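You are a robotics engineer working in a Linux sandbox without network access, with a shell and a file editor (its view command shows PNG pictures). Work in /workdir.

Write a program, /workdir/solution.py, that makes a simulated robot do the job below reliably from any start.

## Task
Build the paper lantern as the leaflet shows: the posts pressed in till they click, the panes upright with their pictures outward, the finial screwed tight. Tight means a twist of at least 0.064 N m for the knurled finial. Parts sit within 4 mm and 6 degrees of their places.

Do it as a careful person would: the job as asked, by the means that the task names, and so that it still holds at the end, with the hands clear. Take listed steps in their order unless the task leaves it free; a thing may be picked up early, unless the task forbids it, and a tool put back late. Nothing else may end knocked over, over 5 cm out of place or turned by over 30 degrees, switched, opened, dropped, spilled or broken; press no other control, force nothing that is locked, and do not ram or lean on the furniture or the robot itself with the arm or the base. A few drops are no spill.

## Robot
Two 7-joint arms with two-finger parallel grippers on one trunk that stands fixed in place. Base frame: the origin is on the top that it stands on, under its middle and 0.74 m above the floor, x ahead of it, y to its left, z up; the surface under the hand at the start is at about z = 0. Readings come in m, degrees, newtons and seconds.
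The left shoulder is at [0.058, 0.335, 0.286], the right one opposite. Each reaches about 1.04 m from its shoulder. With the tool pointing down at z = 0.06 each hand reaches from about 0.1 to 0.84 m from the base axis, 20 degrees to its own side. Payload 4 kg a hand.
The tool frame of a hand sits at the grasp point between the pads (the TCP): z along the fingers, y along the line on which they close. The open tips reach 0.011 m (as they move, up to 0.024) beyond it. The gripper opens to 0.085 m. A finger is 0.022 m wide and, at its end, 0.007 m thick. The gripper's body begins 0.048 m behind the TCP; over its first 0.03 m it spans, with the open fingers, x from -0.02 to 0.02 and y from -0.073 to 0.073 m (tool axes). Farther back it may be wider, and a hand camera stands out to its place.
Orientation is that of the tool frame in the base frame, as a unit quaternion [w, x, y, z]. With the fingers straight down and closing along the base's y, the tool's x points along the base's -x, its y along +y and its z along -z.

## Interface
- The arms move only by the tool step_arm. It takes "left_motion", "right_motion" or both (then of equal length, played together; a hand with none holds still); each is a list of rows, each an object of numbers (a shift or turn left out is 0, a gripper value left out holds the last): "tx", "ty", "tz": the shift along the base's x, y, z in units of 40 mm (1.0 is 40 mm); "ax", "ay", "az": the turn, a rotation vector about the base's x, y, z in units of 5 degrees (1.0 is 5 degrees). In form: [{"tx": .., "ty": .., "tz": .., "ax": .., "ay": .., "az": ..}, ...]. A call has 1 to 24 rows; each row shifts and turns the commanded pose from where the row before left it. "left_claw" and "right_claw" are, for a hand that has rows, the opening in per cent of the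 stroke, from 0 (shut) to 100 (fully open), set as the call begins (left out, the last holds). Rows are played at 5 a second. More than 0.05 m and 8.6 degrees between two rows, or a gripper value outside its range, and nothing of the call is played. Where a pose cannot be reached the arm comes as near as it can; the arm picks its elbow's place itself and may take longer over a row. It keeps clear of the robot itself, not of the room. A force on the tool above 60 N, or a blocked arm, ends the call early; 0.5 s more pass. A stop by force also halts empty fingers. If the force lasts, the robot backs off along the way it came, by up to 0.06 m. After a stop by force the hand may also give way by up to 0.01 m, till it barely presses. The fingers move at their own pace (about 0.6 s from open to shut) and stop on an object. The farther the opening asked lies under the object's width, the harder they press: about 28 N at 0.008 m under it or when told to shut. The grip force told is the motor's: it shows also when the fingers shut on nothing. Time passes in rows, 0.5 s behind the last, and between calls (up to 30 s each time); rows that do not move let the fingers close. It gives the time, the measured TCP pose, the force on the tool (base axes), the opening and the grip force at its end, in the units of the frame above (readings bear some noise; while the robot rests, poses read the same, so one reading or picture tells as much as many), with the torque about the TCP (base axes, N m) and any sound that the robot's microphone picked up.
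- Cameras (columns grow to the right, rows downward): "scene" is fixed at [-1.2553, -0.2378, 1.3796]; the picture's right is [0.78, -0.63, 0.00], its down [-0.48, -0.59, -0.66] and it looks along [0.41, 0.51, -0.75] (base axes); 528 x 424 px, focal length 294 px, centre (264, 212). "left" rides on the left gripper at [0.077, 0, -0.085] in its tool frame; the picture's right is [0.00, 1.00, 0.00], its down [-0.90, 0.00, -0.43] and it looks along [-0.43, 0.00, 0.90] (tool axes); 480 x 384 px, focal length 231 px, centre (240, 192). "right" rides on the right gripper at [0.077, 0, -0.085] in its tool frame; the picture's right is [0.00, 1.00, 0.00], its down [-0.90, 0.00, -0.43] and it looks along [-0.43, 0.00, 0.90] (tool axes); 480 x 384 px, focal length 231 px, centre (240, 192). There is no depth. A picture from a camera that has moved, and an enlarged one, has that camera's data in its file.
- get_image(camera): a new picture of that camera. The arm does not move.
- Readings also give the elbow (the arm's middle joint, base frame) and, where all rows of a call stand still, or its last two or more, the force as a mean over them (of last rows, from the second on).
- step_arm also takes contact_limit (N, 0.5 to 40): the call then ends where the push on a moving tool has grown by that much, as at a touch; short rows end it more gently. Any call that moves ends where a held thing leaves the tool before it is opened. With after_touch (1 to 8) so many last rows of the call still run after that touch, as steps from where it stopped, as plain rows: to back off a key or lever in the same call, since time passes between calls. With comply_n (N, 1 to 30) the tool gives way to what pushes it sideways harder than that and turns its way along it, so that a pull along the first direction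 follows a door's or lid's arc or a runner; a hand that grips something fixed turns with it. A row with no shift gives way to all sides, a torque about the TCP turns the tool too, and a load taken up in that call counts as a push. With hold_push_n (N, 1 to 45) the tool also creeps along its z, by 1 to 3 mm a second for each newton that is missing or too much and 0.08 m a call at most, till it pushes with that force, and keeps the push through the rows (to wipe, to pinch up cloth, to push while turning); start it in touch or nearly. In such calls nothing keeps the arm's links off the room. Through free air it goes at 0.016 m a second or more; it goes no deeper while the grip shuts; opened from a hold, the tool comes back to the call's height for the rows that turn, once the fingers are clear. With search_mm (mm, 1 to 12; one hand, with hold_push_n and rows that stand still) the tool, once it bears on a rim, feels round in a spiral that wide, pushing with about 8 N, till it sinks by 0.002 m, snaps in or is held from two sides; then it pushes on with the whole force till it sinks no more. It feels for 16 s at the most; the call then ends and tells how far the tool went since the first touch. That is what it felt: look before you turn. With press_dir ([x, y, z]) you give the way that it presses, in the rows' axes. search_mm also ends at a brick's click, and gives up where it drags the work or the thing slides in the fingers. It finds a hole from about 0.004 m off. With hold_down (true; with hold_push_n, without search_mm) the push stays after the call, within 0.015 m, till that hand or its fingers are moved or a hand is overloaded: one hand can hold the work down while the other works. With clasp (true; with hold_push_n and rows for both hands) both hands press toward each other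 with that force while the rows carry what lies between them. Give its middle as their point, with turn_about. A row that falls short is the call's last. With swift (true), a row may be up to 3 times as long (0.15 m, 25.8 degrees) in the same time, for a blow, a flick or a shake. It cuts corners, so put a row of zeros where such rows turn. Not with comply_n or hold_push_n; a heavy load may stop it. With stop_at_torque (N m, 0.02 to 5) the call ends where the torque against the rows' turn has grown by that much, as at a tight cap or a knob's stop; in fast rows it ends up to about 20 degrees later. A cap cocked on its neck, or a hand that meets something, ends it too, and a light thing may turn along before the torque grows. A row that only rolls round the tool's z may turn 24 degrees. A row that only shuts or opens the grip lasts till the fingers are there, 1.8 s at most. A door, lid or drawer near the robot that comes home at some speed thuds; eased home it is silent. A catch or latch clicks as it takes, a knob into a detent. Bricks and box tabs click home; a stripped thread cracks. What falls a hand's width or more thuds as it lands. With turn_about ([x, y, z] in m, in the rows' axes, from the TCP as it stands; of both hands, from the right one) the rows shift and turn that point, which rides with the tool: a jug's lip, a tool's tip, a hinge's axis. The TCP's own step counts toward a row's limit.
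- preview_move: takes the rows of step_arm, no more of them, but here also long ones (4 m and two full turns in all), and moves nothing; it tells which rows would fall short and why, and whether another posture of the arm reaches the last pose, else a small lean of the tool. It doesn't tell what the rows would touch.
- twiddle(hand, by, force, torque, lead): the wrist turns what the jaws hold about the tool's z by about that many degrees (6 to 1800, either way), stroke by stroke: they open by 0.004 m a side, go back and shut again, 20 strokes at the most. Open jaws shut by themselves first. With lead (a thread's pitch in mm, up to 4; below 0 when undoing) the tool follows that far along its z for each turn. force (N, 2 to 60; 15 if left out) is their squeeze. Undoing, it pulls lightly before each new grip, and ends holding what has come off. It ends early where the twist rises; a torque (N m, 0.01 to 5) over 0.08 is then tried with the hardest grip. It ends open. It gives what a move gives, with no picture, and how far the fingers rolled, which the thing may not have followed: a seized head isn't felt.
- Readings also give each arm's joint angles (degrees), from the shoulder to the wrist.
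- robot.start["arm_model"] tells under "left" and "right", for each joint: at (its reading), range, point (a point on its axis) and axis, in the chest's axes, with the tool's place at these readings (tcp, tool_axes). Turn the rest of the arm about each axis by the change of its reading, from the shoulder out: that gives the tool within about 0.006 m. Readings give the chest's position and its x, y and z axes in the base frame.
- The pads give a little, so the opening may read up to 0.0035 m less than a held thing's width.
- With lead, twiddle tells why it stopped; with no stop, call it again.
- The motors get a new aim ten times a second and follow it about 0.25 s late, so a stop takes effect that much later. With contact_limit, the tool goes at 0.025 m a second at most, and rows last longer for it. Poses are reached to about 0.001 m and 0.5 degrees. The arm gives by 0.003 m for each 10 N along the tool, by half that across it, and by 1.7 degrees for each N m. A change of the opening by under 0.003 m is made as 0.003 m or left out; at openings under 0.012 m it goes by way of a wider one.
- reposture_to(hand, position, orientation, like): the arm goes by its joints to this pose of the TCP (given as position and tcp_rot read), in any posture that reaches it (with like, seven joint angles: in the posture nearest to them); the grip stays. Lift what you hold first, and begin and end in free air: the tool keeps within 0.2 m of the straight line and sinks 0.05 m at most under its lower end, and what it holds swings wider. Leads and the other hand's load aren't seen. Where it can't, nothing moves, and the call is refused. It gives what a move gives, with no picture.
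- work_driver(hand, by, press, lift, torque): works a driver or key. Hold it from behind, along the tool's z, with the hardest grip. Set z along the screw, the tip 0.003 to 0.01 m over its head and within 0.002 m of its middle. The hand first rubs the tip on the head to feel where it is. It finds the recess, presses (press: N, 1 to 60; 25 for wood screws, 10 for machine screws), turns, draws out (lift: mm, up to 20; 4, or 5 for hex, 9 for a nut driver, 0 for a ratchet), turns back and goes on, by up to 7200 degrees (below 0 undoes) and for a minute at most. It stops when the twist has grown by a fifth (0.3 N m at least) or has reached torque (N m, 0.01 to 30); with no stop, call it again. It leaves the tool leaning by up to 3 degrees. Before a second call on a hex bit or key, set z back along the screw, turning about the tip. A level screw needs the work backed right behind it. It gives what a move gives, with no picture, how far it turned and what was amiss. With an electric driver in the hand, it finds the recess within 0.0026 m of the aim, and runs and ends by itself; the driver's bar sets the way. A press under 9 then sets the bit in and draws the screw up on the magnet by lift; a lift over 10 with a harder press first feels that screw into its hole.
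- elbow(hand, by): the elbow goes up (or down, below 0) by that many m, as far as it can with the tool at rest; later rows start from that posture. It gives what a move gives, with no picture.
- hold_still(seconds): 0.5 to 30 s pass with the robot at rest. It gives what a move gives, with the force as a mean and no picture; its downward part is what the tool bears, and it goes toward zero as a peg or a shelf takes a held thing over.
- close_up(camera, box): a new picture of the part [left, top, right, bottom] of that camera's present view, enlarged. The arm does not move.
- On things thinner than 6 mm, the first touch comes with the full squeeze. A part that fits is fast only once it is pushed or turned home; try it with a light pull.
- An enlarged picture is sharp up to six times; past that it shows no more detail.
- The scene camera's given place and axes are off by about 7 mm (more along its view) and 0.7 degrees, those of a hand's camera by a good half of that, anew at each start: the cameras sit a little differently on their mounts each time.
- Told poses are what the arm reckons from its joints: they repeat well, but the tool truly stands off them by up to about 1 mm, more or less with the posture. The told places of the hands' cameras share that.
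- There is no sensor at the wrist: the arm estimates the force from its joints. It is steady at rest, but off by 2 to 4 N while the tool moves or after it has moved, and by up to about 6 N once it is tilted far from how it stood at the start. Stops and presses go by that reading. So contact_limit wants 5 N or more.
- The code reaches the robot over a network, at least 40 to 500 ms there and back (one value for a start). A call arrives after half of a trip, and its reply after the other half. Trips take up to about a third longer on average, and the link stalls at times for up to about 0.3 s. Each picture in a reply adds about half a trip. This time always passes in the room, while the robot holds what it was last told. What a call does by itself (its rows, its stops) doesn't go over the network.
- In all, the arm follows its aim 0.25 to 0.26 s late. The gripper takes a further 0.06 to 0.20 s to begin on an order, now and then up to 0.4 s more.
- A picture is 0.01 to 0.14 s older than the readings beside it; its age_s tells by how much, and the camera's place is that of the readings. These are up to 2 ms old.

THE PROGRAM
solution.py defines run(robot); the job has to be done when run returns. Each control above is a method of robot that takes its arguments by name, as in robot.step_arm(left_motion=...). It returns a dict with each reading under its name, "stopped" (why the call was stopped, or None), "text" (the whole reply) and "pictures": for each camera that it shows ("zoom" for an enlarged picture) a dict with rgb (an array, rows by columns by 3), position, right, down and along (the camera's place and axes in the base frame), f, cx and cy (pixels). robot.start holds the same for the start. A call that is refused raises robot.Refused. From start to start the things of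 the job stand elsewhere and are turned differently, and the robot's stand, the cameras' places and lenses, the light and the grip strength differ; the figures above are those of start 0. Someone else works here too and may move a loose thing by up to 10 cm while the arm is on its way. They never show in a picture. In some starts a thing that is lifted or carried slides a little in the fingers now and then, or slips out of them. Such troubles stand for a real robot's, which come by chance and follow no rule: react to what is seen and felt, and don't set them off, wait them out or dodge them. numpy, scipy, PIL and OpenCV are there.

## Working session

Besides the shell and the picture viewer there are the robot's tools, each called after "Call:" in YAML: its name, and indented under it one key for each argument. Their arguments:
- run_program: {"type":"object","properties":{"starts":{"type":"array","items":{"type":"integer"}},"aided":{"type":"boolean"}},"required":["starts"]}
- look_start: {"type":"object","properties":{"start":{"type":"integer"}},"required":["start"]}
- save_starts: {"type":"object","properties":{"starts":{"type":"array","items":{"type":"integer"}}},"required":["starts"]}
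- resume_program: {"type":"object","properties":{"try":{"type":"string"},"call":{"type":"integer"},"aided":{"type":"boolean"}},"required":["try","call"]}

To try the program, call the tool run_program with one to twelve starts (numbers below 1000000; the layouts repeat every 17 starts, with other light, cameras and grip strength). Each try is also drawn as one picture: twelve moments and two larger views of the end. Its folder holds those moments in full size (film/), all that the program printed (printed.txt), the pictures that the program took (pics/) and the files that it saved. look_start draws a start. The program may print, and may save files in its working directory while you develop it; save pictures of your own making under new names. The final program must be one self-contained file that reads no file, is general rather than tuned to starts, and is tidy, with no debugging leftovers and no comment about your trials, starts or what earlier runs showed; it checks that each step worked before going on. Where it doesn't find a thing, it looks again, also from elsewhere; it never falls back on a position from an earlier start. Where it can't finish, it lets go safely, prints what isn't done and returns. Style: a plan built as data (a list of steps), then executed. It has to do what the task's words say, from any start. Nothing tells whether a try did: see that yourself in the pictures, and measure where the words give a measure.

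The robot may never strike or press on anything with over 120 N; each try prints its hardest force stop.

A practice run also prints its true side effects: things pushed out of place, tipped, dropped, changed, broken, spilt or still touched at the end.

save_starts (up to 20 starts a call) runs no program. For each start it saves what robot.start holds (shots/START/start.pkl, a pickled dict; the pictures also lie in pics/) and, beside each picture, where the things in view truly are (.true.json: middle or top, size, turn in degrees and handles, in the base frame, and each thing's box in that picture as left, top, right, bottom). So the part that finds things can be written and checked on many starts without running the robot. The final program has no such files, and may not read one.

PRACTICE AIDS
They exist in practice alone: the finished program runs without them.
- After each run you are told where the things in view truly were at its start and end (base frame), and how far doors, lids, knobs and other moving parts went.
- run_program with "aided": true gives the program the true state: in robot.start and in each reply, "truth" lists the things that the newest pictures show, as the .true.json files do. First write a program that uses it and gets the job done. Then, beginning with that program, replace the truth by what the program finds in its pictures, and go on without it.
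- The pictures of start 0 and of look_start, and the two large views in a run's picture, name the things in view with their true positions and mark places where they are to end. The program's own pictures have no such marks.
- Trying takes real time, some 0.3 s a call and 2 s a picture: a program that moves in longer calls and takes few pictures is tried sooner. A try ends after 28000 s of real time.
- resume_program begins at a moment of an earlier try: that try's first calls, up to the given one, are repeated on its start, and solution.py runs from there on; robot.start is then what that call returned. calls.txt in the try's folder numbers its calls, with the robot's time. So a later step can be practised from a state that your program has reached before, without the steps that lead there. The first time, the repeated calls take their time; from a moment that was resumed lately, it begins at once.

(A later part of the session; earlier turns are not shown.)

```bash
cd /workdir && sed -n 1,430p src/50_job.py
```

```text
# ---------------------------------------------------------------- the job

HOVER = 0.07
RELEASE = 0.014
PANE_ENTRY = 107 * MM
SEAT_TOLERANCE = (3 * MM, 4.5)
TIGHT = 0.1


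class Job(Workplace):
    """Takes the parts and fits them to the lantern."""

    def __init__(self, robot):
        super().__init__(robot)
        self.clicked, self.used = set(), collections.Counter()

    # ------------------------------------------------------------ taking a part

    def unease(self, hand, pose):
        """The price of a tool pose for the arm; infinite where it cannot be reached."""
        tilt = angle_between(pose[:3, 2], -UP)
        if tilt > 92 or (strain := max(hand.strain(pose), hand.strain(raised(pose, 0.1)))) > 0.92:
            return math.inf
        reach, _, roll, _ = hand.posture(pose)
        slant = tilt / 90 + (tilt / 60) ** 2
        return strain + slant + ((reach - 0.43) / 0.3) ** 2 + (roll / 400) ** 2

    def crowding(self, poses, openings, obstacles):
        """The price of tool poses for their nearness to obstacles; infinite where they touch."""
        least = math.inf
        for pose, opening in itertools.product(poses, openings):
            anywhere, body = clearance(pose, opening, obstacles)
            if anywhere < 0:
                return math.inf
            least = min(least, body)
        return max(0.0, 1.0 - least / 0.015)

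    def bystanders(self, hand, part):
        """All that a hand has to keep off while it works with a part."""
        return self.known(part) + self.rig.stand + [self.terrain, self.rig.other(hand).parked]

    def taking_price(self, hand, part, grasp):
        pose, others = grasp.on(part), self.bystanders(hand, part)
        coming = [pose @ shift(z=-back) for back in (0, 0.03, HOVER)]
        giver = part.holder.body() if part.holder else []
        snug = grasp.width + 5 * MM
        return max(self.crowding(coming, (snug, grasp.open_width), others + [part] + giver),
                   self.crowding([raised(pose, 0.04), raised(pose, 0.1)], [snug], others))

    def putting_price(self, hand, part, grasp, place):
        poses = [raised(place @ grasp.pose, height) for height in (0, 0.03, 0.07, 0.12)]
        others = self.bystanders(hand, part) + [fixed(part.name, part.solids, place)]
        return self.crowding(poses, (grasp.width + 5 * MM, grasp.width + RELEASE), others)

    def grasp_plans(self, part, grasps, places):
        """Hands, grasps and places for taking a part and putting it there, the easiest first.

        The costly checks for room are made only for the plans that get to the head of the queue.
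        """
        queue, serial = [], itertools.count()

        def offer(price, *plan):
            if price < math.inf:
                heapq.heappush(queue, (price, next(serial), plan))

        for hand, grasp in itertools.product(self.free_hands(), grasps):
            skew = 0.0 if part.holder else 6 * (part.world @ grasp.pose)[2, 1] ** 2
            offer(grasp.price + self.unease(hand, grasp.on(part)) + skew, hand, grasp, None, False)
        while queue:
            price, _, (hand, grasp, place, checked) = heapq.heappop(queue)
            if checked:
                yield hand, grasp, place
            elif place is not None:
                price += self.putting_price(hand, part, grasp, place)
                offer(price, hand, grasp, place, True)
            else:
                price += self.taking_price(hand, part, grasp)
                for place in places if price < math.inf else ():
                    effort = self.unease(hand, place @ grasp.pose) + gap(part.world, place)[1] / 900
                    offer(price + effort, hand, grasp, place, False)

    def hover_over(self, part, grasps, places):
        """Brings a hand over a part by the easiest plan that its arm can see through."""
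        tries = collections.Counter()
        for hand, grasp, place in self.grasp_plans(part, grasps, places):
            kind = hand, grasp.pose[:3, :3].tobytes()
            tries[kind] += 1
            if tries[kind] > 3:
                continue
            if len(tries) > 10:
                break
            if not part.holder:
                self.park(self.rig.other(hand))
            taking, putting = grasp.on(part), place @ grasp.pose
            lifted, over = raised(taking, 0.08), raised(putting, 0.08)
            onward = [taking, lifted, *hand.easiest_way(lifted, over), putting, over]
            if self.travel(hand, taking @ shift(z=-HOVER), grasp.open_width, onward):
                return hand, grasp, place
        raise NoGrasp(f"no hand can take the {part.name} where it is")

    def refind(self, part):
        """Looks for a part again: first on the lantern or in the rack that it belongs to."""
        if part.holder:
            raise Trouble(f"the {part.name} is not seen where the other hand holds it")
        if part.carrier is self.base:
            self.find_lantern()
            if self.seen_in_place(part, self.close_views(part)):
                return
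        for parts, rack, slots in self.racks():
            if part in parts:
                self.read_rack(parts, rack, slots)
                if part.carrier is rack:
                    return
        part.forget()
        self.locate(part)

    def recheck(self, hand, part):
        """How far the hand's camera finds a part from where it was thought to be."""
        expected = part.pose
        view = hand.look(part.extent, 1.15 + 0.015 / part.radius)
        if self.refine(part, [view], self.looseness(part), 10 * MM) < GOOD_FIT:
            part.pose = expected
            return math.inf
        return gap(expected, part.pose)[0]

    def approach(self, part, grasps, places):
        """Brings the open fingers around a part; gives the hand, the grasp and the place."""
        if part.pose is None:
            self.refind(part)
        for _ in range(5):
            hand, grasp, place = self.hover_over(part, grasps, places())
            miss = self.recheck(hand, part)
            if miss < 8 * MM:
                goal = grasp.on(part)
                hand.move(goal @ shift(z=-0.045), step=0.02)
                if hand.feel(goal, step=5 * MM, force=9.0):
                    miss = math.inf
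                else:
                    hand.home_in(goal, [0, 0, 0.01], 0.8 * MM)
                    miss = self.recheck(hand, part)
                if miss < 5 * MM:
                    return hand, grasp, place
                hand.move(goal @ shift(z=-HOVER), step=0.02)
            if miss == math.inf:
                self.refind(part)
        raise Trouble(f"the fingers do not get around the {part.name}")

    def take(self, part, grasps, places):
        """Takes a part from where it rests, or from the other hand.

        Gives the place, of those that are alike, that suits the grasp.
        """
        hand, grasp, place = self.approach(part, grasps, places)
        if grasp.plunge:
            hand.feel(hand.aim @ shift(z=grasp.plunge), step=2 * MM, force=5.0)
        hand.set_opening(grasp.clasp)
        if not hand.holds(grasp):
            self.back_off(hand, grasp)
            if not part.holder:
                part.forget()
            raise Trouble(f"the fingers missed the {part.name}")
        giver, passing = part.holder, part.grasp
        part.pose, part.carrier, hand.held = inverse(grasp.pose), hand, part
        part.grasp, part.askew, part.presumed = grasp, False, False
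        if giver:
            giver.held = None
            self.back_off(giver, passing)
            self.park(giver)
        else:
            self.draw_out(hand)
        return place

    def back_off(self, hand, grasp):
        hand.set_opening(grasp.open_width)
        hand.move(hand.aim @ shift(z=-HOVER), step=0.02)

    def draw_out(self, hand):
        """Slowly lifts the held part clear of all things; one that leans is set straight."""
        part = hand.held
        pose, dots = hand.aim @ part.pose, part.solids[0].dots(0.012)
        if pose[2, 2] > 0.99:
            pose = moved(pose, spin=np.degrees(np.cross(pose[:3, 2], UP)))
        lift, others = 0.03, self.known(hand)
        while lift < 0.13 and room(apply(raised(pose, lift), dots), others).min() < 5 * MM:
            lift += 0.01
        way = [raised(pose, height) @ part.grasp.pose for height in (4 * MM, lift)]
        if hand.can_follow(way + [raised(way[-1], 0.05)]):
            hand.move(*way, step=0.01)
        else:
            self.rise(hand, lift, 0.01)

    # ------------------------------------------------------------ getting a better hold

    def awkwardness(self, hand, part, tool, opening):
        """The price of a tool pose at a part on the table, for the arm and for want of room."""
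        price, others = self.unease(hand, tool), self.bystanders(hand, part)
        if price < math.inf:
            price += self.crowding([raised(tool, 4 * MM)], [opening], others)
        return price

    def standing_places(self, part):
        return [shift(*spot) @ turn(z=angle) for spot in self.free_spots(part) for angle in ROUND]

    def other_places(self, part):
        return [spot for spot in self.standing_places(part) if gap(spot, part.world)[0] > 0.06]

    def lying_places(self, part):
        """Poses for a part on the free table from which a slanted hand takes it most easily."""
        rest = part.resting(90)
        tools = [rest @ grasp.pose for grasp in part.grasps]
        tools = [tool for tool in tools if angle_between(tool[:3, 2], -np.array([1, 0, 1])) < 5]

        def price(spot):
            return max(min(self.awkwardness(hand, part, shift(*roll) @ spot @ tool, STROKE)
                           for hand in self.rig.hands for tool in tools)
                       for roll in itertools.product((-0.015, 0.015), repeat=2))

        spots = sorted(self.other_places(part), key=price)
        sides = [[spot for spot in spots if spot[1, 3] * side > 0][:4] for side in (1, -1)]
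        return [spot @ rest for spot in itertools.chain(*sides) if price(spot) < math.inf]

    def set_down(self, hand, place):
        self.must_travel(hand, raised(place, 0.04) @ inverse(hand.held.pose))
        self.lower(hand, raised(place, -1.5 * MM), force=10.0)
        self.let_go(hand, place, None)

    def put_away(self, hand):
        """Sets the held part down on a free spot of the table."""
        part = hand.held
        rests = [part.resting(tilt) for tilt in (0, 90, -90)]
        places = [spot @ rest for spot in self.standing_places(part) for rest in rests]

        def price(place):
            return self.awkwardness(hand, part, place @ inverse(part.pose), hand.opening)

        if min(map(price, places), default=math.inf) == math.inf:
            raise Trouble(f"there is no free spot for the {part.name}")
        self.set_down(hand, min(places, key=price))

    def put_straight_down(self, hand):
        hand.resync()
        hand.feel(raised(hand.aim, -hand.held.extent[:, 2].min()), step=5 * MM)
        self.let_go(hand, hand.held.world, None)

    def move_aside(self, part, grasps, places):
        """Takes a part to one of some places on the table, and finds it there."""
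        place = self.take(part, grasps, places)
        self.set_down(part.holder, place)
        if not self.inspect(part):
            self.locate(part)

    def stand_aside(self, part):
        self.move_aside(part, part.grasps, lambda: self.standing_places(part))

    def lay_aside(self, part):
        self.move_aside(part, part.grasps, lambda: self.lying_places(part))

    def fish_out(self, part):
        """Takes a small part out of a tight corner, by any hold, and puts it down as it is."""
        def places():
            return [spot @ part.grounded(part.world) for spot in self.other_places(part)]

        self.move_aside(part, part.rough_grasps(), places)

    def slides(self, part):
        """Level shifts that meet no obstacle and give a lying part more room, the best first."""
        things = self.known(part) + self.rig.stand
        others = things + [self.terrain]
        dots = apply(raised(part.world, 2 * MM), part.solids[0].dots(0.01))
        least = min(room(dots, others).min(), 0.0) - 2.5 * MM

        def price(offset):
            flat = (dots + offset) * [1, 1, 0]
            low = min(thing.distance(flat + 0.01 * UP).min() for thing in things)
            high = room(np.array([(part.middle + offset) * [1, 1, 0] + 0.1 * UP]), others)[0]
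            cramp = max(0.03 - low, 0) / 0.015 + max(0.1 - high, 0) / 0.02
            return cramp + np.linalg.norm(offset) / 0.1

        found = []
        for angle in range(0, 360, 15):
            for length in np.arange(1, 16) * 0.01:
                offset = apply(turn(z=angle), [length, 0, 0])
                if room(dots + offset, others).min() < least or (part.middle + offset)[0] < 0.12:
                    break
                if price(offset) < price(0 * offset) - 0.3:
                    found.append((price(offset), offset))
        return [offset for _, offset in sorted(found, key=lambda pair: pair[0])]

    def pressing_poses(self, part):
        """Hands and tool poses for pressing on a lying part with shut fingers, the best first."""
        sky, dots, found = part.middle + UP, gripper_dots(0)[0], []
        asides = np.array([(0, 0, 0), (0, 0, 1), (0, 0, -1), (0, 1, 0), (0, -1, 0)])
        asides = asides * 0.6 * (part.corners.max(0) - part.centre)
        rays = apply(part.world, part.centre + asides) - sky
        for aside, depth, ray in zip(asides, part.entry(sky, rays), rays):
            if depth == math.inf:
                continue
            for heading, lean, side in itertools.product(ROUND, (0, 20, 40), (-20, 0, 20)):
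                attitude = pointing_down(heading, -lean) @ turn(x=side)
                tips = apply(attitude, dots)
                lowest = tips[tips[:, 2] < tips[:, 2].min() + MM].mean(axis=0)
                tool = shift(*sky + depth * ray - lowest) @ attitude
                found += [(self.unease(hand, tool) + np.linalg.norm(aside) / 0.04, hand, tool)
                          for hand in self.rig.hands]
        for price, hand, tool in sorted(found, key=lambda entry: entry[0]):
            poses, others = [raised(tool, MM), raised(tool, 0.05)], self.bystanders(hand, part)
            if price < math.inf and self.crowding(poses, [0.0], others) < 1:
                yield hand, tool

    def drag_plans(self, part):
        """Hands, tool poses and shifts for sliding a lying part into the open."""
        starts = list(itertools.islice(self.pressing_poses(part), 40))
        drop = part.extent[:, 2].min() * UP
        for offset, (hand, tool) in itertools.product(self.slides(part)[:30], starts):
            way = [moved(tool, share * (offset - drop)) for share in (0.25, 0.5, 0.75, 1)]
            others = self.bystanders(hand, part)
            if (self.unease(hand, way[-1]) < math.inf
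                    and all(clearance(pose, 0.0, others)[1] > 0 for pose in way)):
                yield hand, tool, offset

    def drag_clear(self, part):
        """Slides a part that lies too close to other things, under the shut fingers."""
        for hand, tool, offset in itertools.islice(self.drag_plans(part), 0, 40, 5):
            self.park(self.rig.other(hand))
            if self.travel(hand, raised(tool, 0.05), 0.0, [tool, moved(tool, offset)]):
                hand.move(raised(tool, 0.012), step=0.02)
                hand.feel(raised(tool, -5 * MM), step=2 * MM, force=5.0)
                hand.press(7)
                hand.press(7, hand.rows([moved(hand.aim, offset)], 4 * MM))
                hand.move(raised(hand.aim, 0.06), step=0.015)
                part.pose = moved(part.pose, offset)
                self.locate(part)
                return
        raise NoGrasp(f"the {part.name} cannot be slid clear")

    def present(self, hand):
        """Holds a part between the arms: its top toward the other hand, or else its picture."""
        part, taker = hand.held, self.rig.other(hand)
        others, sight = self.bystanders(hand, part), unit(np.array([0.0, taker.side, 0.7]))
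        wanted = [grasp.pose for grasp in part.steep_grasps if not grasp.price]
        points = np.array(list(itertools.product((0.3, 0.42), (-0.1, 0.0, 0.1), (0.22, 0.28))))
        attitudes = [turn(z=taker.side * heading) @ turn(y=180 - tilt) @ turn(z=roll)
                     for heading in (45, 90) for tilt in (0, 45, 70, 90) for roll in ROUND]

        def price(tool):
            place, effort = tool @ part.pose, self.unease(hand, tool)
            if effort < math.inf and part.doubtful:
                return effort + 20 * max(0.0, 0.6 + place[:3, 0] @ sight)
            return effort + min(self.unease(taker, place @ pose) for pose in wanted)

        self.park(taker)
        tools = [shift(*point - apply(attitude @ part.pose, part.centre)) @ attitude
                 for point in points[room(points, others) > part.radius] for attitude in attitudes]
        for tool in sorted(tools, key=price)[:20]:
            back = tool @ shift(z=-HOVER)
            roomy = self.crowding([raised(tool, -0.02), back], [STROKE], others) < 1
            if roomy and self.travel(hand, tool, onward=[back]):
                return
        raise Trouble(f"the {part.name} cannot be held out")

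    def hold_out(self, part):
        """Holds a part out for the other hand, and measures it there."""
        hand = part.holder
        for _ in range(4):
            self.present(hand)
            views = [hand.look(part.extent, 1.3)] + self.watch(hand, part.extent, [(0, hand.side)])
            self.park(self.rig.other(hand))
            trial = functools.partial(self.refine, part, views, (3, 3, 3, 4, 4, 4), 12 * MM)
            if best_outcome([part, *views], slid(part.pose), trial) < GOOD_FIT:
                raise Trouble(f"the {part.name} is not seen clearly in the fingers")
            if not part.doubtful:
                return
            self.read_picture(part, views)
            hold = inverse(part.pose)
            part.grasp = min(part.passing, key=lambda grasp: np.dot(gap(grasp.pose, hold), (1, MM)))
            if part.ready:
                return
        raise Trouble(f"the picture on the {part.name} cannot be made out")

    def hand_round(self, part):
        """Takes a part by any hold that serves, so that the other hand can take a better one."""
        self.take(part, part.passing, lambda: [raised(part.world, 0.1)])
        self.hold_out(part)

    # ------------------------------------------------------------ lining it up

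    def framework(self):
        """The base and the posts that stand in it."""
        return [self.base] + [post for post in self.posts if post.carrier is self.base]

    def anchor(self):
        """The frame that the next part is fitted to, and the things that show where it is."""
        if self.roof.carrier is self.base:
            return self.roof, [self.roof]
        return self.base, self.framework()

    def find_lantern(self):
        """Finds the lantern after it has been moved."""
        before = self.base.pose
        self.locate(self.base)
        alike = [self.base.pose @ turn(z=angle) for angle in SQUARE]
        self.base.pose = min(alike, key=lambda pose: gap(before, pose)[1])

    def watch(self, hand, points, directions):
        """The other hand's view of some points, best in one of some directions."""
        observer = self.rig.other(hand)

        def worth(vantage):
            seen, heading, pose = vantage
            facing = max(math.cos(math.radians(heading - azimuth(way))) for way in directions)
            return seen + 0.6 * facing + 0.3 * (gap(observer.pose, pose)[0] < 0.02)

        vantages = self.vantages(observer, points, (0.38, 0.46), (-30, -15), [hand.held])
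        for _, _, pose in sorted(vantages, key=worth, reverse=True)[:5]:
            if gap(observer.pose, pose)[0] < 0.02 or self.travel(observer, pose, STROKE):
                return [observer.look(points, 1.2)]
        return []

    def surroundings(self, part, place):
        """The points that a picture of a part over its place should hold."""
        seat = apply(self.base.world @ place, part.corners)
        level = max(seat[:, 2].min(), min(seat[:, 2].max(), part.extent[:, 2].min() - 0.015))
        halves = np.abs(part.corners[:, :2]).max(0) / MM + 22
        rim = apply(self.base.world @ place, block(*halves, 1).corners)
        return np.vstack([part.extent, rim * [1, 1, 0] + level * UP])

    def measure(self, hand, views):
        """Fits the held part and the lantern to the views, of which the first is the hand's own.

        The part may have slid up or down in the fingers, so the fit starts from several heights.
```

```bash
cd /workdir && sed -n 430,840p src/50_job.py
```

```text
        The part may have slid up or down in the fingers, so the fit starts from several heights.
        """
        part, (anchor, marks) = hand.held, self.anchor()
        taken, pivot = inverse(part.grasp.pose), shift(*anchor.middle)
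        rough = Unknown(self.base, (2, 2, 0, 0, 0, 0.7), pivot)
        fit(views[:1], marks, [rough], self.known(), 8 * MM)

        def trial():
            slide = gap(part.pose, taken)[0]
            unknowns = [Unknown(self.base, (2, 2, 0.5, 0.1, 0.1, 0.7), pivot, roam=0)]
            unknowns += [Unknown(view, (1, 1, 1, 0.1, 0.1, 0.1), roam=2) for view in views[1:]]
            unknowns += [Unknown(part, (3, 0.5, 3, 0.4, 3, 0.5), np.eye(4), roam=1.3)]
            support = fit(views, [part, *marks], unknowns, self.known(), 12 * MM)
            lantern = max(support[mark] for mark in marks)
            return support[part] - 2 * slide, min(support[part], lantern)

        starts = [inverse(hand.pose) @ raised(hand.pose @ taken, slide * MM)
                  for slide in (0, -8, 8, -16, -24)]
        return best_outcome([part, self.base, *views], starts, trial)[1]

    def line_up(self, hand, place, entry):
        """Brings the held part over its place, which it enters at a height, and measures both."""
        part = hand.held

        def above(height):
            return raised(self.base.world @ place, height) @ inverse(part.pose)

        top = max(thing.extent[:, 2].max() for thing in [self.base, *self.load(self.base)])
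        high = max(top - place[2, 3], entry) + 0.035
        for _ in range(4):
            self.must_travel(hand, above(high))
            anchor, marks = self.anchor()
            view = hand.look(np.vstack([anchor.extent, part.extent]))
            unknown = Unknown(self.base, (3, 3, 0, 0, 0, 1.5))
            if max(fit([view], marks, [unknown], self.known(), 10 * MM).values()) > GOOD_FIT:
                break
            unknown.set(np.zeros(6))
            self.find_lantern()
        for _ in range(3):
            if hand.feel(above(entry + 0.015), step=5 * MM, force=8.0):
                hand.move(raised(hand.aim, 0.012), step=5 * MM)
            hand.play([STILL])
            points, across = self.surroundings(part, place), hand.pose[:3, 1]
            views = [hand.look(points)] + self.watch(hand, points, [across, -across])
            if self.measure(hand, views) < GOOD_FIT:
                raise Trouble(f"the {part.name} and its place are not seen clearly")
            distance, angle = gap(hand.pose, above(entry + 0.015))
            if distance < 5 * MM and angle < 3:
                return

    def steer(self, hand, goal, tolerance):
        """Moves the held part's foot exactly to a pose."""
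        hand.resync()
        tool = goal @ inverse(hand.held.pose)
        hand.move(tool, step=5 * MM)
        hand.home_in(tool, hand.held.pose[:3, 3], tolerance)

    def lower(self, hand, *goals, step=3 * MM, force=6.0):
        """Leads the held part through poses until it touches something."""
        tools = [goal @ inverse(hand.held.pose) for goal in goals]
        return hand.feel(*tools, step=step, force=force)

    def height_over(self, part, seat):
        return part.world[2, 3] - seat[2, 3]

    # ------------------------------------------------------------ seating it

    def seat_post(self, hand, seat):
        part, clicks = hand.held, self.rig.clicks
        self.steer(hand, raised(seat, 14.5 * MM), 0.5 * MM)
        self.lower(hand, raised(seat, -1 * MM))
        for force, options in ((8, {}), (12, {"search_mm": 3})):
            if self.rig.clicks == clicks and self.height_over(part, seat) > 8 * MM:
                hand.press(force, **options)
        if self.rig.clicks == clicks:
            if self.height_over(part, seat) > 7 * MM:
                raise Trouble("the post does not find its socket")
            hand.press(20, [STILL] * 8)
        if self.rig.clicks > clicks:
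            self.clicked.add(part)

    def push_home(self, post):
        """Presses on a post's top with the shut fingers, for more force than a grip can pass on."""
        top = apply(post.world, [0, 0, post.corners[:, 2].max()])
        hand, clicks = self.hands_by_distance(top)[0], self.rig.clicks
        goal = moved(plumb(hand.pose), top + tip_reach(0.0) * UP - hand.pose[:3, 3])
        self.must_travel(hand, raised(goal, 0.04))
        hand.move(raised(goal, 0.015), step=0.02, opening=0.0)
        hand.feel(raised(goal, -2 * MM))
        for force in (30, 38, 45):
            if self.rig.clicks == clicks:
                hand.press(force, [STILL] * 8)
        if self.rig.clicks > clicks:
            self.clicked.add(post)
        hand.move(raised(goal, 0.05), step=0.02)

    def seat_plainly(self, hand, seat, entry):
        """Sets a part down into or onto its seat."""
        part = hand.held
        self.steer(hand, raised(seat, entry + 3 * MM), 0.6 * MM)
        self.lower(hand, raised(seat, -2 * MM), step=2 * MM, force=5.0)
        if self.height_over(part, seat) > 0.5 * entry:
            hand.press(6)
        if self.height_over(part, seat) > 0.6 * entry:
            raise Trouble(f"the {part.name} rests on the rim of its seat")

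    def seat_pane(self, hand, seat):
        """Dips one corner of the pane into its groove, leans it in there, and lowers the rest.

        Where a corner lands on a post, it begins again a little to either side.
        """
        part = hand.held
        corner = shift(y=part.corners[:, 1].max())
        slant = corner @ turn(x=-4) @ inverse(corner)
        for aside in (0.0, -1.5, 1.5):
            aim = seat @ shift(y=aside * MM)
            start, *way = [aim @ shift(y=y * MM, z=z * MM) @ slant
                           for y, z in ((-2.2, 110), (-2.2, 101.5), (0.8, 101.5), (0.6, 95))]
            self.steer(hand, start, 0.5 * MM)
            if not self.lower(hand, *way, raised(aim, 85 * MM), step=2 * MM, force=7.0):
                self.lower(hand, raised(aim, -2 * MM), step=5 * MM, force=8.0)
            if self.height_over(part, seat) < 90 * MM:
                break
        if 2 * MM < self.height_over(part, seat) < 90 * MM:
            hand.press(8, [STILL] * 10)
        if self.height_over(part, seat) > 0.025:
            raise Trouble(f"the {part.name} sticks in the grooves")

    def seat_finial(self, hand, seat):
        """Feels the top of the stud with the finial's rim, then finds where it sinks below that."""
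        def height(x, y):
            goal = moved(seat, (turn(z=azimuth(hand.pose[:3, 1])) @ [y, x, 0, 0])[:3] * MM)
            if self.height_over(hand.held, goal) < 5 * MM:
                hand.move(raised(hand.aim, 4 * MM), step=2 * MM)
            self.steer(hand, raised(goal, 7 * MM), 0.4 * MM)
            self.lower(hand, raised(goal, -4 * MM), step=2 * MM, force=5.0)
            hand.press(6, [STILL] * 6)
            return hand.pose[2, 3]

        stud, spots = height(0, 7), ((0, 0), (2, 0), (-2, 0), (0, 2), (0, -2))
        if not any(height(*spot) < stud - 1.5 * MM for spot in spots):
            raise Trouble("the finial does not go onto its stud")

    def let_go(self, hand, seat, carrier):
        """Leaves the held part on the lantern or the table and draws the fingers clear of it."""
        part, hand.held = hand.held, None
        part.pose, part.carrier = seat, None
        part.attach(carrier)
        hand.set_opening(part.grasp.width + RELEASE)
        hand.resync()
        lowest = apply(hand.pose, gripper_dots(round(hand.opening / MM))[0])[:, 2].min()
        hand.move(raised(hand.aim, max(part.extent[:, 2].max() + 0.03 - lowest, 0.05)), step=0.015)

    def close_views(self, part):
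        hand, along = self.nearest_hand(part.middle), part.world[:3, 0] * isinstance(part, Pane)
        return self.tour(hand, [part], (0.3, 0.3), (-25, -10), along=along)

    def seen_in_place(self, part, views):
        """Fits a part on the lantern to the views; tells whether they show it."""
        marks = [mark for mark in self.framework() if mark is not part]
        unknowns = [Unknown(self.base, (1.5, 1.5, 0.5, 0.1, 0.1, 0.7))]
        unknowns += [Unknown(view, (1, 1, 1, 0.1, 0.1, 0.1)) for view in views[1:]]
        unknowns += [Unknown(part, (1.5, 1.5, 2, 1.5, 1.5, 0 if part.round else 2))]
        if views and fit(views, [part, *marks], unknowns, self.known(), 8 * MM)[part] > GOOD_FIT:
            if not isinstance(part, Pane):
                return True
            if self.shows_top(part, views):
                self.read_picture(part, views)
                return True
        for unknown in unknowns:
            unknown.set(np.zeros(6))
        return False

    def confirm(self, part, place):
        """Checks by eye that a part sits in its place; in doubt from two more sides."""
        def sits(views):
            part.pose = place
            if not self.seen_in_place(part, views):
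                return None
            distance, angle = gap(part.pose, place)
            return distance < SEAT_TOLERANCE[0] and angle < SEAT_TOLERANCE[1]

        points = np.vstack([part.extent, self.surroundings(part, place)])
        hands = self.hands_by_distance(part.middle)
        if not part.presumed and sits([hand.look(points, 1.25) for hand in hands]):
            return
        verdict = sits(self.close_views(part))
        if verdict is None:
            self.find_lantern()
            verdict = sits(self.close_views(part))
        if verdict is None:
            part.forget()
            raise Trouble(f"the {part.name} is not seen in its place")
        if not verdict:
            part.attach(None)
            raise Trouble(f"the {part.name} does not sit right")

    def transfer(self, part, places, entry, seat):
        """Takes a part to one of some places on the lantern, seats it there and lets go of it."""
        def targets():
            return [] if part.doubtful else [self.base.world @ place for place in places]

        def price(target):
            return (self.unease(part.holder, target @ inverse(part.pose))
                    + self.putting_price(part.holder, part, part.grasp, target)
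                    + gap(target, part.world)[1] / 200)

        target = min(targets(), key=price) if part.ready else None
        if target is None or price(target) == math.inf:
            target = self.take(part, part.grasps, targets)
        hand, place = part.holder, inverse(self.base.world) @ target
        self.line_up(hand, place, entry)
        seat(hand, self.base.world @ place)
        self.let_go(hand, self.base.world @ place, self.base)

    def regroove(self, pane):
        """Stands a pane in any free grooves, either way round, to take it anew from there."""
        free = [place for place in PANE_PLACES.values()
                if all(gap(place, part.pose)[0] > 0.02 for part in self.load(self.base))]
        free += [place @ turn(z=180) for place in free]
        self.transfer(pane, free, PANE_ENTRY, self.seat_pane)
        pane.attach(None)

    def improve(self, part):
        """Brings a part into a better position to be taken, by the simplest means that serves."""
        if part.round:
            last_resorts = sorted([self.fish_out, self.drag_clear], key=self.used.__getitem__)
            means = [self.stand_aside, self.lay_aside, *last_resorts]
        else:
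            means = [self.regroove] if isinstance(part, Pane) else []
            means += [self.hand_round if part.passing else self.stand_aside]
            means += [self.drag_clear] if part.carrier is None else []
        for action in means:
            with contextlib.suppress(NoGrasp):
                self.used[action] += 1
                action(part)
                return
        if part.holder:
            self.put_away(part.holder)
        else:
            part.forget()
        raise Trouble(f"no hand gets at the {part.name}")

    def install(self, part, place, entry, seat):
        """Brings a part to its place; by way of another one if no grasp suits both ends."""
        if part.lost_near(self.base.world @ place):
            # It is looked for by turns right in its place and all around.
            part.presumed = not part.presumed
            if part.presumed:
                part.pose, part.carrier = place, self.base
                return
        angles = [0] if isinstance(part, Pane) else range(0, 360, max(part.period, 30))
        places = [place @ turn(z=angle) for angle in angles]
        if part.holder and not part.ready:
            self.hold_out(part)
        for _ in range(5):
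            with contextlib.suppress(NoGrasp):
                self.transfer(part, places, entry, seat)
                return
            self.improve(part)
        raise Trouble(f"no hand can bring the {part.name} to its place")

    def put_in_place(self, part, place, entry, seat=None):
        if part.carrier is not self.base:
            seat = seat or functools.partial(self.seat_plainly, entry=entry)
            self.install(part, place, entry, seat)
        self.confirm(part, place)

    # ------------------------------------------------------------ the steps

    def read_posts(self):
        self.read_rack(*self.racks()[0])

    def read_panes(self):
        self.read_rack(*self.racks()[1])

    def stand_finial_up(self):
        if self.finial.holder:
            self.put_away(self.finial.holder)
        if self.finial.pose is None or not self.inspect(self.finial):
            self.locate(self.finial)
        for _ in range(5):
            if not self.finial.upright:
                self.improve(self.finial)
        if not self.finial.upright:
            raise Trouble("the finial does not stay standing")

    def fit_post(self, index):
        post = self.posts[index]
        if post.carrier is not self.base:
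            self.install(post, SOCKETS[index], 12 * MM, self.seat_post)
        if post not in self.clicked:
            self.confirm(post, SOCKETS[index] @ shift(z=1 * MM))
            self.push_home(post)
        if post not in self.clicked:
            raise Trouble("the post has not clicked")
        post.pose = SOCKETS[index]

    def fit_tea_light(self):
        self.put_in_place(self.tea_light, TEA_LIGHT_PLACE, 6 * MM)

    def fit_pane(self, picture, side):
        self.put_in_place(self.panes[picture], PANE_PLACES[side], PANE_ENTRY, self.seat_pane)

    def fit_roof(self):
        self.put_in_place(self.roof, ROOF_PLACE, 8 * MM)
        # From above, the lantern is now to be told by its roof.
        self.base.solids.append(placed(self.roof.solids[0], self.roof.pose))
        self.base.paint = self.roof.paint

    def fit_finial(self):
        self.put_in_place(self.finial, self.roof.pose @ FINIAL_LOOSE, 3 * MM, self.seat_finial)

    def tighten_finial(self):
        finial = self.finial
        if finial.carrier is not self.base:
            self.fit_finial()
        hand, _, _ = self.approach(finial, finial.steep_grasps, lambda: [finial.world])
        stops = []
        while len(stops) < 12 and stops[-2:] != [True, True]:
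            reply = self.rig.call("twiddle", hand=hand.name, by=60 if any(stops[-1:]) else 360,
                                  lead=1.0, force=15, torque=TIGHT)
            stops.append("torque asked" in str(reply["stopped"]))
        hand.resync()
        hand.move(raised(hand.aim, 0.06), step=0.015)
        self.confirm(finial, self.roof.pose @ FINIAL_HOME)
        if stops[-2:] != [True, True]:
            raise Trouble("the finial does not get tight")

    def stand_clear(self):
        for hand in self.rig.hands:
            self.park(hand)

    def recover(self):
        """After trouble: forgets a part that has slipped out, and lifts the hands into free air."""
        for hand in self.rig.hands:
            hand.resync()
            if hand.held and not hand.holds(hand.held.grasp):
                hand.held.forget()
                hand.held = None
            other = self.rig.other(hand)
            if other.held and gap(hand.pose, other.pose)[0] < 0.2:
                hand.move(hand.aim @ shift(z=-HOVER), step=0.015)
            lowest = hand.held.extent[:, 2].min() if hand.held else hand.pose[2, 3] - 0.025
            if lowest < 0.16:
                self.rise(hand, 0.16 - lowest)

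    def give_up(self):
        """Sets down what the hands hold and takes them away."""
        with contextlib.suppress(Trouble):
            self.recover()
        means = self.put_away, self.put_straight_down
        for hand, action in itertools.product(self.rig.hands, means):
            with contextlib.suppress(Trouble):
                if hand.held:
                    action(hand)
        self.stand_clear()


PLAN = [
    ("finding the parts", Job.take_stock),
    ("calibrating the left camera", Job.calibrate, "left"),
    ("calibrating the right camera", Job.calibrate, "right"),
    ("finding the posts", Job.read_posts),
    ("standing the finial up", Job.stand_finial_up),
    *((f"pressing in post {index + 1}", Job.fit_post, index) for index in range(4)),
    ("setting in the tea light", Job.fit_tea_light),
    ("finding the panes", Job.read_panes),
    ("sliding in the house pane", Job.fit_pane, "house", "back"),
    ("sliding in the moon pane", Job.fit_pane, "moon", "left"),
    ("sliding in the tree pane", Job.fit_pane, "tree", "right"),
    ("sliding in the star pane", Job.fit_pane, "star", "front"),
    ("putting on the roof", Job.fit_roof),
    ("putting on the finial", Job.fit_finial),
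    ("screwing the finial tight", Job.tighten_finial),
    ("standing clear", Job.stand_clear),
]
ATTEMPTS, BUMPS = 10, 3


def carry_out(job, name, action, *arguments):
    """Tries a step until it works; tells whether it did."""
    for attempt in range(ATTEMPTS):
        try:
            if attempt:
                job.recover()
            action(job, *arguments)
            return True
        except Trouble as trouble:
            print(f"{name}: {trouble}")
            if job.rig.bumps >= BUMPS:
                break
    return False


def run(robot):
    job = Job(robot)
    for index, step in enumerate(PLAN):
        if not carry_out(job, *step):
            carry_out(job, "letting go", Job.give_up)
            print("Not done:", "; ".join(name for name, *_ in PLAN[index:]))
            return
    print("The lantern is built.")
```

```bash
cd /workdir && cat build.sh && ./build.sh && cat o_feas.py | head -60 && cat o_chain.py | head -70
```

```text
#!/bin/bash
# build.sh [final]
cd /workdir
if [ "$1" = final ]; then cat src/*.py > solution.py; else cat src/*.py devtail.py $@ > solution.py; fi
python3 -c "import ast;ast.parse(open('solution.py').read())" && (python3 -m pyflakes solution.py 2>/dev/null | head); wc -l solution.py
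2809 solution.py
# offline: which parts have a grasp plan in which layout
import glob,pickle,sys,numpy as np,json
exec(''.join(open(f).read() for f in sorted(glob.glob('src/*.py'))))
def truth(s):
    T={}
    def add(t):
        k=(t['name'],)
        for u in T.get(t['name'],[]):
            if np.linalg.norm(np.subtract(u['centre'],t['centre']))<.01: return
        T.setdefault(t['name'],[]).append(t)
    for d in glob.glob('shots/*'):
        if int(d.split('/')[1])%17==s:
            for f in glob.glob(d+'/pics/*.true.json'):
                for t in json.load(open(f))['things']: add(t)
    for f in glob.glob('runs/*_start*/truth.pkl'):
        if int(f.split('start')[1].split('/')[0])%17==s:
            for name,h in pickle.load(open(f,'rb')).items():
                if h and min(h)<30 and (name not in T or 'post'in name):
                    for n in h:
                        if n<30:
                            for t in h[n]: add(t)
    return T
class Fake:
    class Refused(Exception): pass
    def __init__(s,start): s.start=start
def job_for(s):
    job=Job(Fake(pickle.load(open('shots/%d/start.pkl'%s,'rb')))); T=truth(s)
    def P(t,off=0): return shift(*t['centre'][:2])@turn(z=t['yaw']+off)
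    job.base.pose=P(T['lantern base'][0],90)
    job.leaflet.pose=P(min(T['leaflet'],key=lambda t:abs(t['centre'][1])),90)
    for name,thing,off in(('pane rack',job.pane_rack,90),('post rack',job.post_rack,0),('lantern roof',job.roof,0),('battery tea light',job.tea_light,0)):
        if name in T: thing.pose=P(T[name][0],off)
    for parts,rack,slots in job.racks():
        if rack.pose is None:
            ts=[t for k in T for t in T[k] if (k.endswith(' pane') if rack is job.pane_rack else k=='grooved post')]
            if len(ts)==4: rack.pose=shift(*np.mean([t['centre'][:2] for t in ts],0))@turn(z=ts[0]['yaw']+(90 if rack is job.pane_rack else 0))
            else: print('no',rack.name); continue
        for p,sl in zip(parts,slots): p.pose,p.carrier=sl,rack
    return job,T
if __name__=='__main__':
  for s in map(int,sys.argv[1:] or range(17)):
    job,T=job_for(s); out=[]
    def best(part,place,turns):
        r=next(job.grasp_plans(part,part.grasps,[job.base.world@place@turn(z=a) for a in turns]),None); r=r and (r[0],r[1].pose,r[2])
        return '----' if r is None else '%s%02d%s'%(r[0].name[0],angle_between((part.world@r[1])[:3,2],-UP),'^' if max(r[0].strain(part.world@r[1]),r[0].strain(r[2]@r[1]))>.75 else ' ')
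    for i,p in enumerate(job.posts):
        if p.pose is not None: out.append(best(p,SOCKETS[i],SQUARE)); p.pose,p.carrier=SOCKETS[i],job.base
    print(s,'posts',*out,'tea',job.tea_light.pose is not None and best(job.tea_light,TEA_LIGHT_PLACE,ROUND),'roof',best(job.roof,ROOF_PLACE,SQUARE))
    for p in job.panes.values():
        if p.pose is None: continue
        slot=p.pose; row=[]
        for a in(0,180):
            p.pose=slot@turn(z=a); row+=[best(p,pl,(0,)) for pl in PANE_PLACES.values()]
        print('    ',(p.world[:2,3]*1000).round(),*row)
import sys; sys.argv,args=sys.argv[:1],sys.argv[1:]
from o_feas import *
import time,os,collections
from multiprocessing import Pool
def one(i):
    rng=np.random.default_rng(i); job,T=job_for(i%17); f=job.finial if args[0]=='f' else job.tea_light
    from o_fin import terrain_from
    terrain_from(job,[d[5:-12] for d in sorted(glob.glob('runs/*/terrain.png')) if int(d.split('start')[1][:-12])%17==i%17][-1])
    key='knurled finial' if args[0]=='f' else 'battery tea light'
    if key not in T: return
    c,r=np.array(T[key][0]['centre']),.12
    for _ in range(500):
        a=rng.uniform(0,6.283); d=r*np.sqrt(rng.random()); k=rng.integers(1,3)
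        P=shift(c[0]+d*np.cos(a),c[1]+d*np.sin(a))@turn(z=rng.uniform(0,360))@f.rests[k]
        if job.terrain.distance(apply(P,f.corners)).min()>-.001 and min(o.distance(apply(P,f.corners)).min() for o in job.known(f)+job.rig.stand)>0 and P[0,3]>0.02: f.pose=P; break
    out=str(k)+':'; t0=time.time()
    for _ in range(5):
        if f.upright: break
        for tag,g,pl in (('S',lambda:f.grasps,lambda:job.standing_places(f)),('L',lambda:f.grasps,lambda:job.lying_places(f)),('F',f.rough_grasps,lambda:[s@f.grounded(f.world) for s in job.other_places(f)])):
            p=next(job.grasp_plans(f,g(),pl()),None)
            if p: f.pose=p[2]; out+=tag; break
        else: out+='-'+'D'*bool(next(job.drag_plans(f),None)); break
    return out
with Pool() as p: R=[r for r in p.map(one,range(int(args[1])),1) if r]
print(sorted(collections.Counter(R).items()))
```

```bash
cd /workdir && (time python3 o_feas.py > /tmp/feas_new.txt) 2>&1 | grep real; mkdir -p /tmp/old && cd /tmp/old && rm -rf src && cp -r /workdir/my/src_033 src && for f in shots runs; do ln -sfn /workdir/$f $f; done && cp /workdir/o_*.py . && python3 o_feas.py > /tmp/feas_old.txt; diff /tmp/feas_old.txt /tmp/feas_new.txt | head -120
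```

```text
real	8m55.464s
Still running in the background as job /tmp/bash_jobs.1000/7a0e5c2eebd1 (pid 13092).
```

```bash
cd /workdir && cat /tmp/bash_jobs.1000/7a0e5c2eebd1/stdout | head -120; grep -c -- '----' /tmp/feas_old.txt /tmp/feas_new.txt; grep -o -- '----' /tmp/feas_old.txt | wc -l;  grep -o -- '----' /tmp/feas_new.txt | wc -l
```

```text
real	8m55.464s
9,10c9,10
<      [191. 406.] r14  l29  l29  r30  l29  r30  r14  r14 
<      [191. 290.] r00  r00  r00  r14  r00  r14  r14  r00 
---
>      [191. 406.] ---- l29  l29  l29  l29  l29  l29  ----
>      [191. 290.] r14  r14  r14  r14  r14^ r14  r14  r14 
16c16
< 3 posts l14  l14  l00  l00  tea r00  roof r00 
---
> 3 posts l14  l30  l00  l00  tea r00  roof r00 
24c24
<      [169. 289.] r14  r14  r14  r14  r14^ r14  r14  r14 
---
>      [169. 289.] r29^ r29^ r29^ r29^ r29^ r29^ r29^ r29^
37c37
<      [280. 318.] l15  l15  l15  l15  l15  l15  l15  l15 
---
>      [280. 318.] l15  l15  l15  l15  r15  l15  l15  l15 
39c39
<      [213. 276.] r00  r00  r00  r00  r00  r00  r00  r00 
---
>      [213. 276.] r14  r00  r00  r14  r00  r00  r14  r00 
44c44
<      [282. 418.] l00  l15  l15  l15  l15  l15  l15  l00 
---
>      [282. 418.] l00  l00  l15  l15  l15  l15  l15  l00 
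54c54
<      [173. 300.] r00  r00  r00  r14  r00  r14  r14  r14 
---
>      [173. 300.] l29^ r29  r15  r29  r15  r15  r15  r15 
57c57
<      [273. 356.] l15  l15  l15  l29  r29  l29  l15  l15 
---
>      [273. 356.] l15  l15  l15  l15  r29  l15  l15  l15 
64c64
<      [249. 378.] r14  l29  l29  l29  l29  r14  r14  r14 
---
>      [249. 378.] r14  l15^ l29  l29  l29  r14  r14  r14 
81c81
< 16 posts r15  r29  l14  l15  tea l00  roof r00 
---
> 16 posts r15  r29  r29  r29  tea l00  roof r00 
84c84
<      [184. 257.] r00  r00  r00  r00  r00  r00  r00  r00 
---
>      [184. 257.] r14  r14  r14  r14  r14^ r14  r14  r14 
/tmp/feas_old.txt:3
/tmp/feas_new.txt:4
10
12
```

```bash
cd /workdir && grep -l leant runs/0[23]*_start*/log.txt | head -20; grep -h leant runs/0[23]*_start*/log.txt | cut -c1-260 | head -30; cat o_post.py; cat o_flip.py | head -40
```

```text
runs/027_start217/log.txt
runs/031_start242/log.txt
runs/033_start256/log.txt
      #104 t182.0 step r n4 {'right_claw': 44.7} P[358.1, 263.5, 25.7] F[-0.1, 0.5, 3.7] w38.4/0 J102,63,41,97,65,2,-124 the right forearm leant on something, up to 15 N
      #92 t171.2 step l n3  P[77.4, -156.3, 68.6] F[1.4, 0.2, -1.2] w46.4/0 J56,80,-76,62,48,98,-60 the left wrist leant on something, up to 27 N
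      #138 t228.2 step l n24  P[449.1, -361.2, 29.9] F[-1.5, -0.3, -1.0] w38.4/0 J40,97,-47,4,167,-79,-84 the left wrist leant on something, up to 13 N
      #139 t229.8 step l n24  P[447.3, -360.8, 28.1] F[-0.4, -0.5, -0.4] w38.4/0 J40,98,-48,3,167,-80,-84 the left wrist leant on something, up to 6 N
import glob,re,sys,collections,numpy as np
C=collections.Counter(); N=0
for f in sorted(sum([glob.glob('runs/%s_start*/log.txt'%r) for r in sys.argv[1:]],[])):
    step=''; ev=collections.OrderedDict(); N+=1
    for l in open(f):
        if l.startswith('STEP'): step=l[5:].split(' t')[0]+' '+l.split()[-4][:6]
        m=re.search(r'#(\d+) \S+ \w+ (\w) .*P\[([^\]]*)\].* J([-\d,]+)',l)
        if m:
            J=[int(x) for x in m[4].split(',')]; P=[float(x) for x in m[3].split(',')]
            if J[5]<12 or J[1]>72 or J[3]<25:
                ev.setdefault(step,[]).append((m[1],m[2],[round(p) for p in P],J))
    for s,e in ev.items():
        C[s.split()[0]]+=1
        w=min(e,key=lambda x:abs(x[3][5])); w2=max(e,key=lambda x:x[3][1])
        print(f.split('/')[1],s,len(e),w,'' if w2 is w or w2[3][1]<=72 else w2)
print(N,C)
import re,glob,sys,collections
for f in sorted(glob.glob('runs/0*/log.txt')):
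    if int(f[5:8])<int(sys.argv[1]): continue
    step='';C=collections.OrderedDict();drop=False
    for l in open(f):
        if l.startswith('STEP'): step=l[5:].rsplit(' t',1)[0].split(' t')[0]+' '+l.split()[-4]+('*' if drop else '')
        if 'DROP' in l or 'left the fingers' in l: drop=True; step=step.rstrip('*')+'*'
        m=re.search(r' J([-\d,]+) ',l)
        if m and l.lstrip().startswith('#'):
            j=list(map(int,m[1].split(',')))
            if j[5]<0: C[step]=C.get(step,0)+1
    if C: print(f[5:-8],dict(C))
```

```bash
cd /workdir && for r in 027_start217 031_start242 033_start256; do echo == $r; n=$(grep -n leant runs/$r/log.txt | head -1 | cut -d: -f1); sed -n "$((n-14)),$((n+3))p" runs/$r/log.txt | cut -c1-190; done
```

```text
== 027_start217
  > rearrange finial t154
   grasp finial right pick (518.8 -396.8 26.2|y119.8 t135.0) strain 0.00 place (357.7 262.9 27.3|y30.0 t135.0) strain 0.42 cpu1.1
      #91 t159.6 step r n13 {'right_claw': 54.1} P[494.9, -353.6, 76.2] F[-0.9, -4.7, -1.3] w46.5/0 J17,44,-13,122,82,55,19 
   fit030 t160 finial 0.93 (533.5 -421.1 11.6|y119.3 t90.0) | finia[1.3,-0.6,-0.3,0,0,-0.5] cpu0.0
      #93 t161.0 step r n3  P[504.8, -369.8, 57.1] F[-2.3, -3.0, -1.0] w46.5/0 J16,46,-12,121,85,53,17 
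      #94 t163.4 step r n9 {'contact_limit': 9.0} P[520.9, -397.6, 26.2] F[-3.1, -1.7, -2.8] w46.5/0 J13,51,-9,120,92,51,14 
      #95 t164.4 step r n2  P[519.6, -397.3, 25.9] F[-2.4, -1.8, -2.6] w46.5/0 J13,51,-9,120,93,51,13 
   home_in [-0.7  0.3 -0.3] -> [ 0.6 -0.  -0. ] ang 0.05
   fit031 t164 finial 0.96 (534.4 -421.8 12.4|y121.4 t90.0) | finia[0.4,-1.0,0.8,0,0,2.1] cpu0.0
      #97 t166.4 step r n4 {'right_claw': 0.0} P[519.6, -397.2, 25.9] F[-2.5, -1.9, -2.6] w23.5/27 J13,51,-9,120,93,51,13 
      #99 t168.1 step r n5  P[519.4, -397.6, 55.6] F[-1.9, -2.3, -2.7] w23.5/28 J12,46,-10,121,89,51,19 
      #101 t174.2 step r n24  P[357.7, 263.8, 68.1] F[0.0, -0.5, 3.1] w23.2/28 J103,58,43,98,11,4,-67 
      #102 t174.9 step r n1  P[358.2, 263.2, 67.2] F[0.3, -0.1, 3.3] w23.2/28 J103,58,43,98,11,4,-67 
      #103 t180.4 step r n14 {'contact_limit': 10.0} P[358.9, 263.6, 26.9] F[0.1, 0.7, 5.7] w23.2/28 J102,63,42,97,65,2,-124 
      #104 t182.0 step r n4 {'right_claw': 44.7} P[358.1, 263.5, 25.7] F[-0.1, 0.5, 3.7] w38.4/0 J102,63,41,97,65,2,-124 the right forearm leant on something, up to 15 N
      #105 t183.6 step r n5  P[357.8, 263.2, 85.7] F[0.2, -1.8, 3.1] w38.4/0 J94,51,27,97,69,14,-117 
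      #107 t188.7 step r n21  P[370.0, -571.1, 419.0] F[-0.6, 1.9, -2.2] w38.4/0 J14,17,72,76,-15,96,-35 
      #108 t192.6 repo r n0 {'hand': 'right', 'position': [0.37, -0.57, 0.42], 'orientation': [-0.0123407149398269, -0.7069990853988242, 0.7069990853988243, -0.0123407149398269], 'like': [-3
== 031_start242
   TROUBLE t151 the left hand did not arrive: out of reach
      #82 t152.4 step l n5  P[97.6, -185.5, 185.3] F[1.6, 0.2, -2.8] w46.7/0 J76,56,-9,46,-5,104,-27 
      #84 t154.4 step l n4 {'left_claw': 100.0} P[83.5, -153.6, 118.7] F[-0.3, 0.3, -0.9] w85.1/0 J86,41,8,85,-14,65,-33 
      #87 t158.4 step l n13 {'left_claw': 100.0} P[25.5, -150.6, 118.6] F[0.5, -0.5, -1.1] w85.1/0 J92,41,-11,85,16,65,30 
   search finial (58.7 -124.6 0.0|y0.0 t0.0) 0.61
   search finial (51.5 -117.6 11.6|y-54.8 t90.0) 0.91
   search finial (62.6 -121.5 18.2|y54.8 t121.0) 0.79
   fit027 t158 finial 0.42 (57.2 -126.5 -0.1|y0.0 t0.0) | finia[-1.5,-1.9,-0.1,0,0,0] cpu0.1
   fit028 t158 finial 0.94 (52.5 -118.2 11.7|y-55.8 t90.0) | finia[0.7,-0.8,0,0,0,-1.0] cpu0.1
   fit029 t158 finial 0.40 (64.9 -122.5 18.2|y32.5 t121.0) | finia[-1.3,2.8,0,0,0,-22.2] cpu0.1
  > stand_aside finial t158
   grasp finial left pick (65.4 -137.3 29.1|y-55.8 t150.0) strain 0.00 place (410.0 -502.5 23.1|y-90.0 t120.0) strain 0.46 cpu2.1
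      #90 t166.9 step l n19 {'left_claw': 54.1} P[85.0, -165.9, 90.0] F[1.4, -0.8, -0.8] w46.4/0 J81,58,2,61,-13,89,-20 
   fit030 t167 finial 0.90 (52.6 -118.1 11.4|y-56.5 t90.0) | finia[-0.1,0,-0.2,0,0,-0.7] cpu0.1
      #92 t171.2 step l n3  P[77.4, -156.3, 68.6] F[1.4, 0.2, -1.2] w46.4/0 J56,80,-76,62,48,98,-60 the left wrist leant on something, up to 27 N
      #93 t174.2 step l n10 {'contact_limit': 9.0} P[65.6, -136.4, 28.9] F[2.7, -1.2, -1.0] w46.4/0 J54,87,-84,69,57,98,-66 
      #94 t175.3 step l n2  P[65.5, -137.5, 28.9] F[2.2, -0.5, -3.3] w46.4/0 J54,88,-85,69,59,99,-67 
   home_in [-0.3 -1.  -0. ] -> [-0.2  0.1  0. ] ang 0.07
== 033_start256
      #123 t198.8 step l n14 {'left_claw': 54.1} P[315.7, 624.3, 90.2] F[-1.5, 0.9, -0.3] w46.4/0 J-100,36,-46,138,-33,-9,-103 
   fit036 t199 finial 0.83 (371.1 644.4 11.9|y-159.1 t90.0) | finia[0.1,0.5,-0.1,0,0,0.5] cpu0.0
      #125 t200.3 step l n3  P[328.5, 629.1, 68.3] F[1.9, -0.2, 1.0] w46.4/0 J-95,40,-44,137,-29,-14,-107 
      #126 t202.8 step l n9 {'contact_limit': 9.0} P[348.5, 637.5, 28.8] F[0.2, 0.4, -0.4] w46.4/0 J-90,49,-42,135,-28,-21,-107 
      #127 t203.9 step l n2  P[349.6, 636.3, 29.9] F[0.0, 1.1, -0.9] w46.4/0 J-90,49,-42,135,-28,-21,-107 
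   home_in [ 1.1 -1.3  0.5] -> [-0.  -0.1 -0.6] ang 0.24
   fit037 t204 finial 0.82 (372.4 645.0 11.8|y-160.0 t90.0) | finia[1.2,0.9,-0.1,0,0,-0.9] cpu0.0
      #129 t205.9 step l n4 {'left_claw': 0.0} P[349.5, 636.3, 29.9] F[-0.1, 0.9, -1.1] w23.6/34 J-90,49,-42,135,-28,-21,-107 
      #131 t207.7 step l n5  P[349.6, 636.3, 60.2] F[-0.6, -0.2, -2.7] w23.6/35 J-91,42,-42,135,-31,-15,-107 
      #133 t213.5 step l n24  P[397.8, 147.7, 139.7] F[-1.4, -1.0, -0.5] w23.2/35 J14,28,-35,113,38,53,-131 
      #134 t219.1 step l n24  P[448.3, -363.1, 101.6] F[-0.8, 1.0, 0.1] w23.2/34 J23,74,-53,76,158,-3,-94 
      #135 t220.1 step l n2  P[448.4, -363.3, 62.6] F[-1.0, 0.4, 1.4] w23.2/35 J22,79,-55,75,159,-1,-90 
      #136 t223.6 step l n14 {'contact_limit': 10.0} P[449.6, -363.3, 23.5] F[-2.1, 0.3, 2.6] w23.2/35 J22,84,-56,74,160,-1,-86 
      #137 t225.2 step l n4 {'left_claw': 44.7} P[450.1, -362.6, 22.4] F[-0.9, 0.4, 0.9] w38.4/0 J22,84,-56,73,160,-1,-86 
      #138 t228.2 step l n24  P[449.1, -361.2, 29.9] F[-1.5, -0.3, -1.0] w38.4/0 J40,97,-47,4,167,-79,-84 the left wrist leant on something, up to 13 N
      #139 t229.8 step l n24  P[447.3, -360.8, 28.1] F[-0.4, -0.5, -0.4] w38.4/0 J40,98,-48,3,167,-80,-84 the left wrist leant on something, up to 6 N
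      #140 t230.6 step l n1  P[447.7, -361.1, 28.7] F[-0.2, -0.3, -0.3] w38.4/0 J40,98,-48,3,167,-80,-84 
   TROUBLE t231 the left hand does not get to where it should
```

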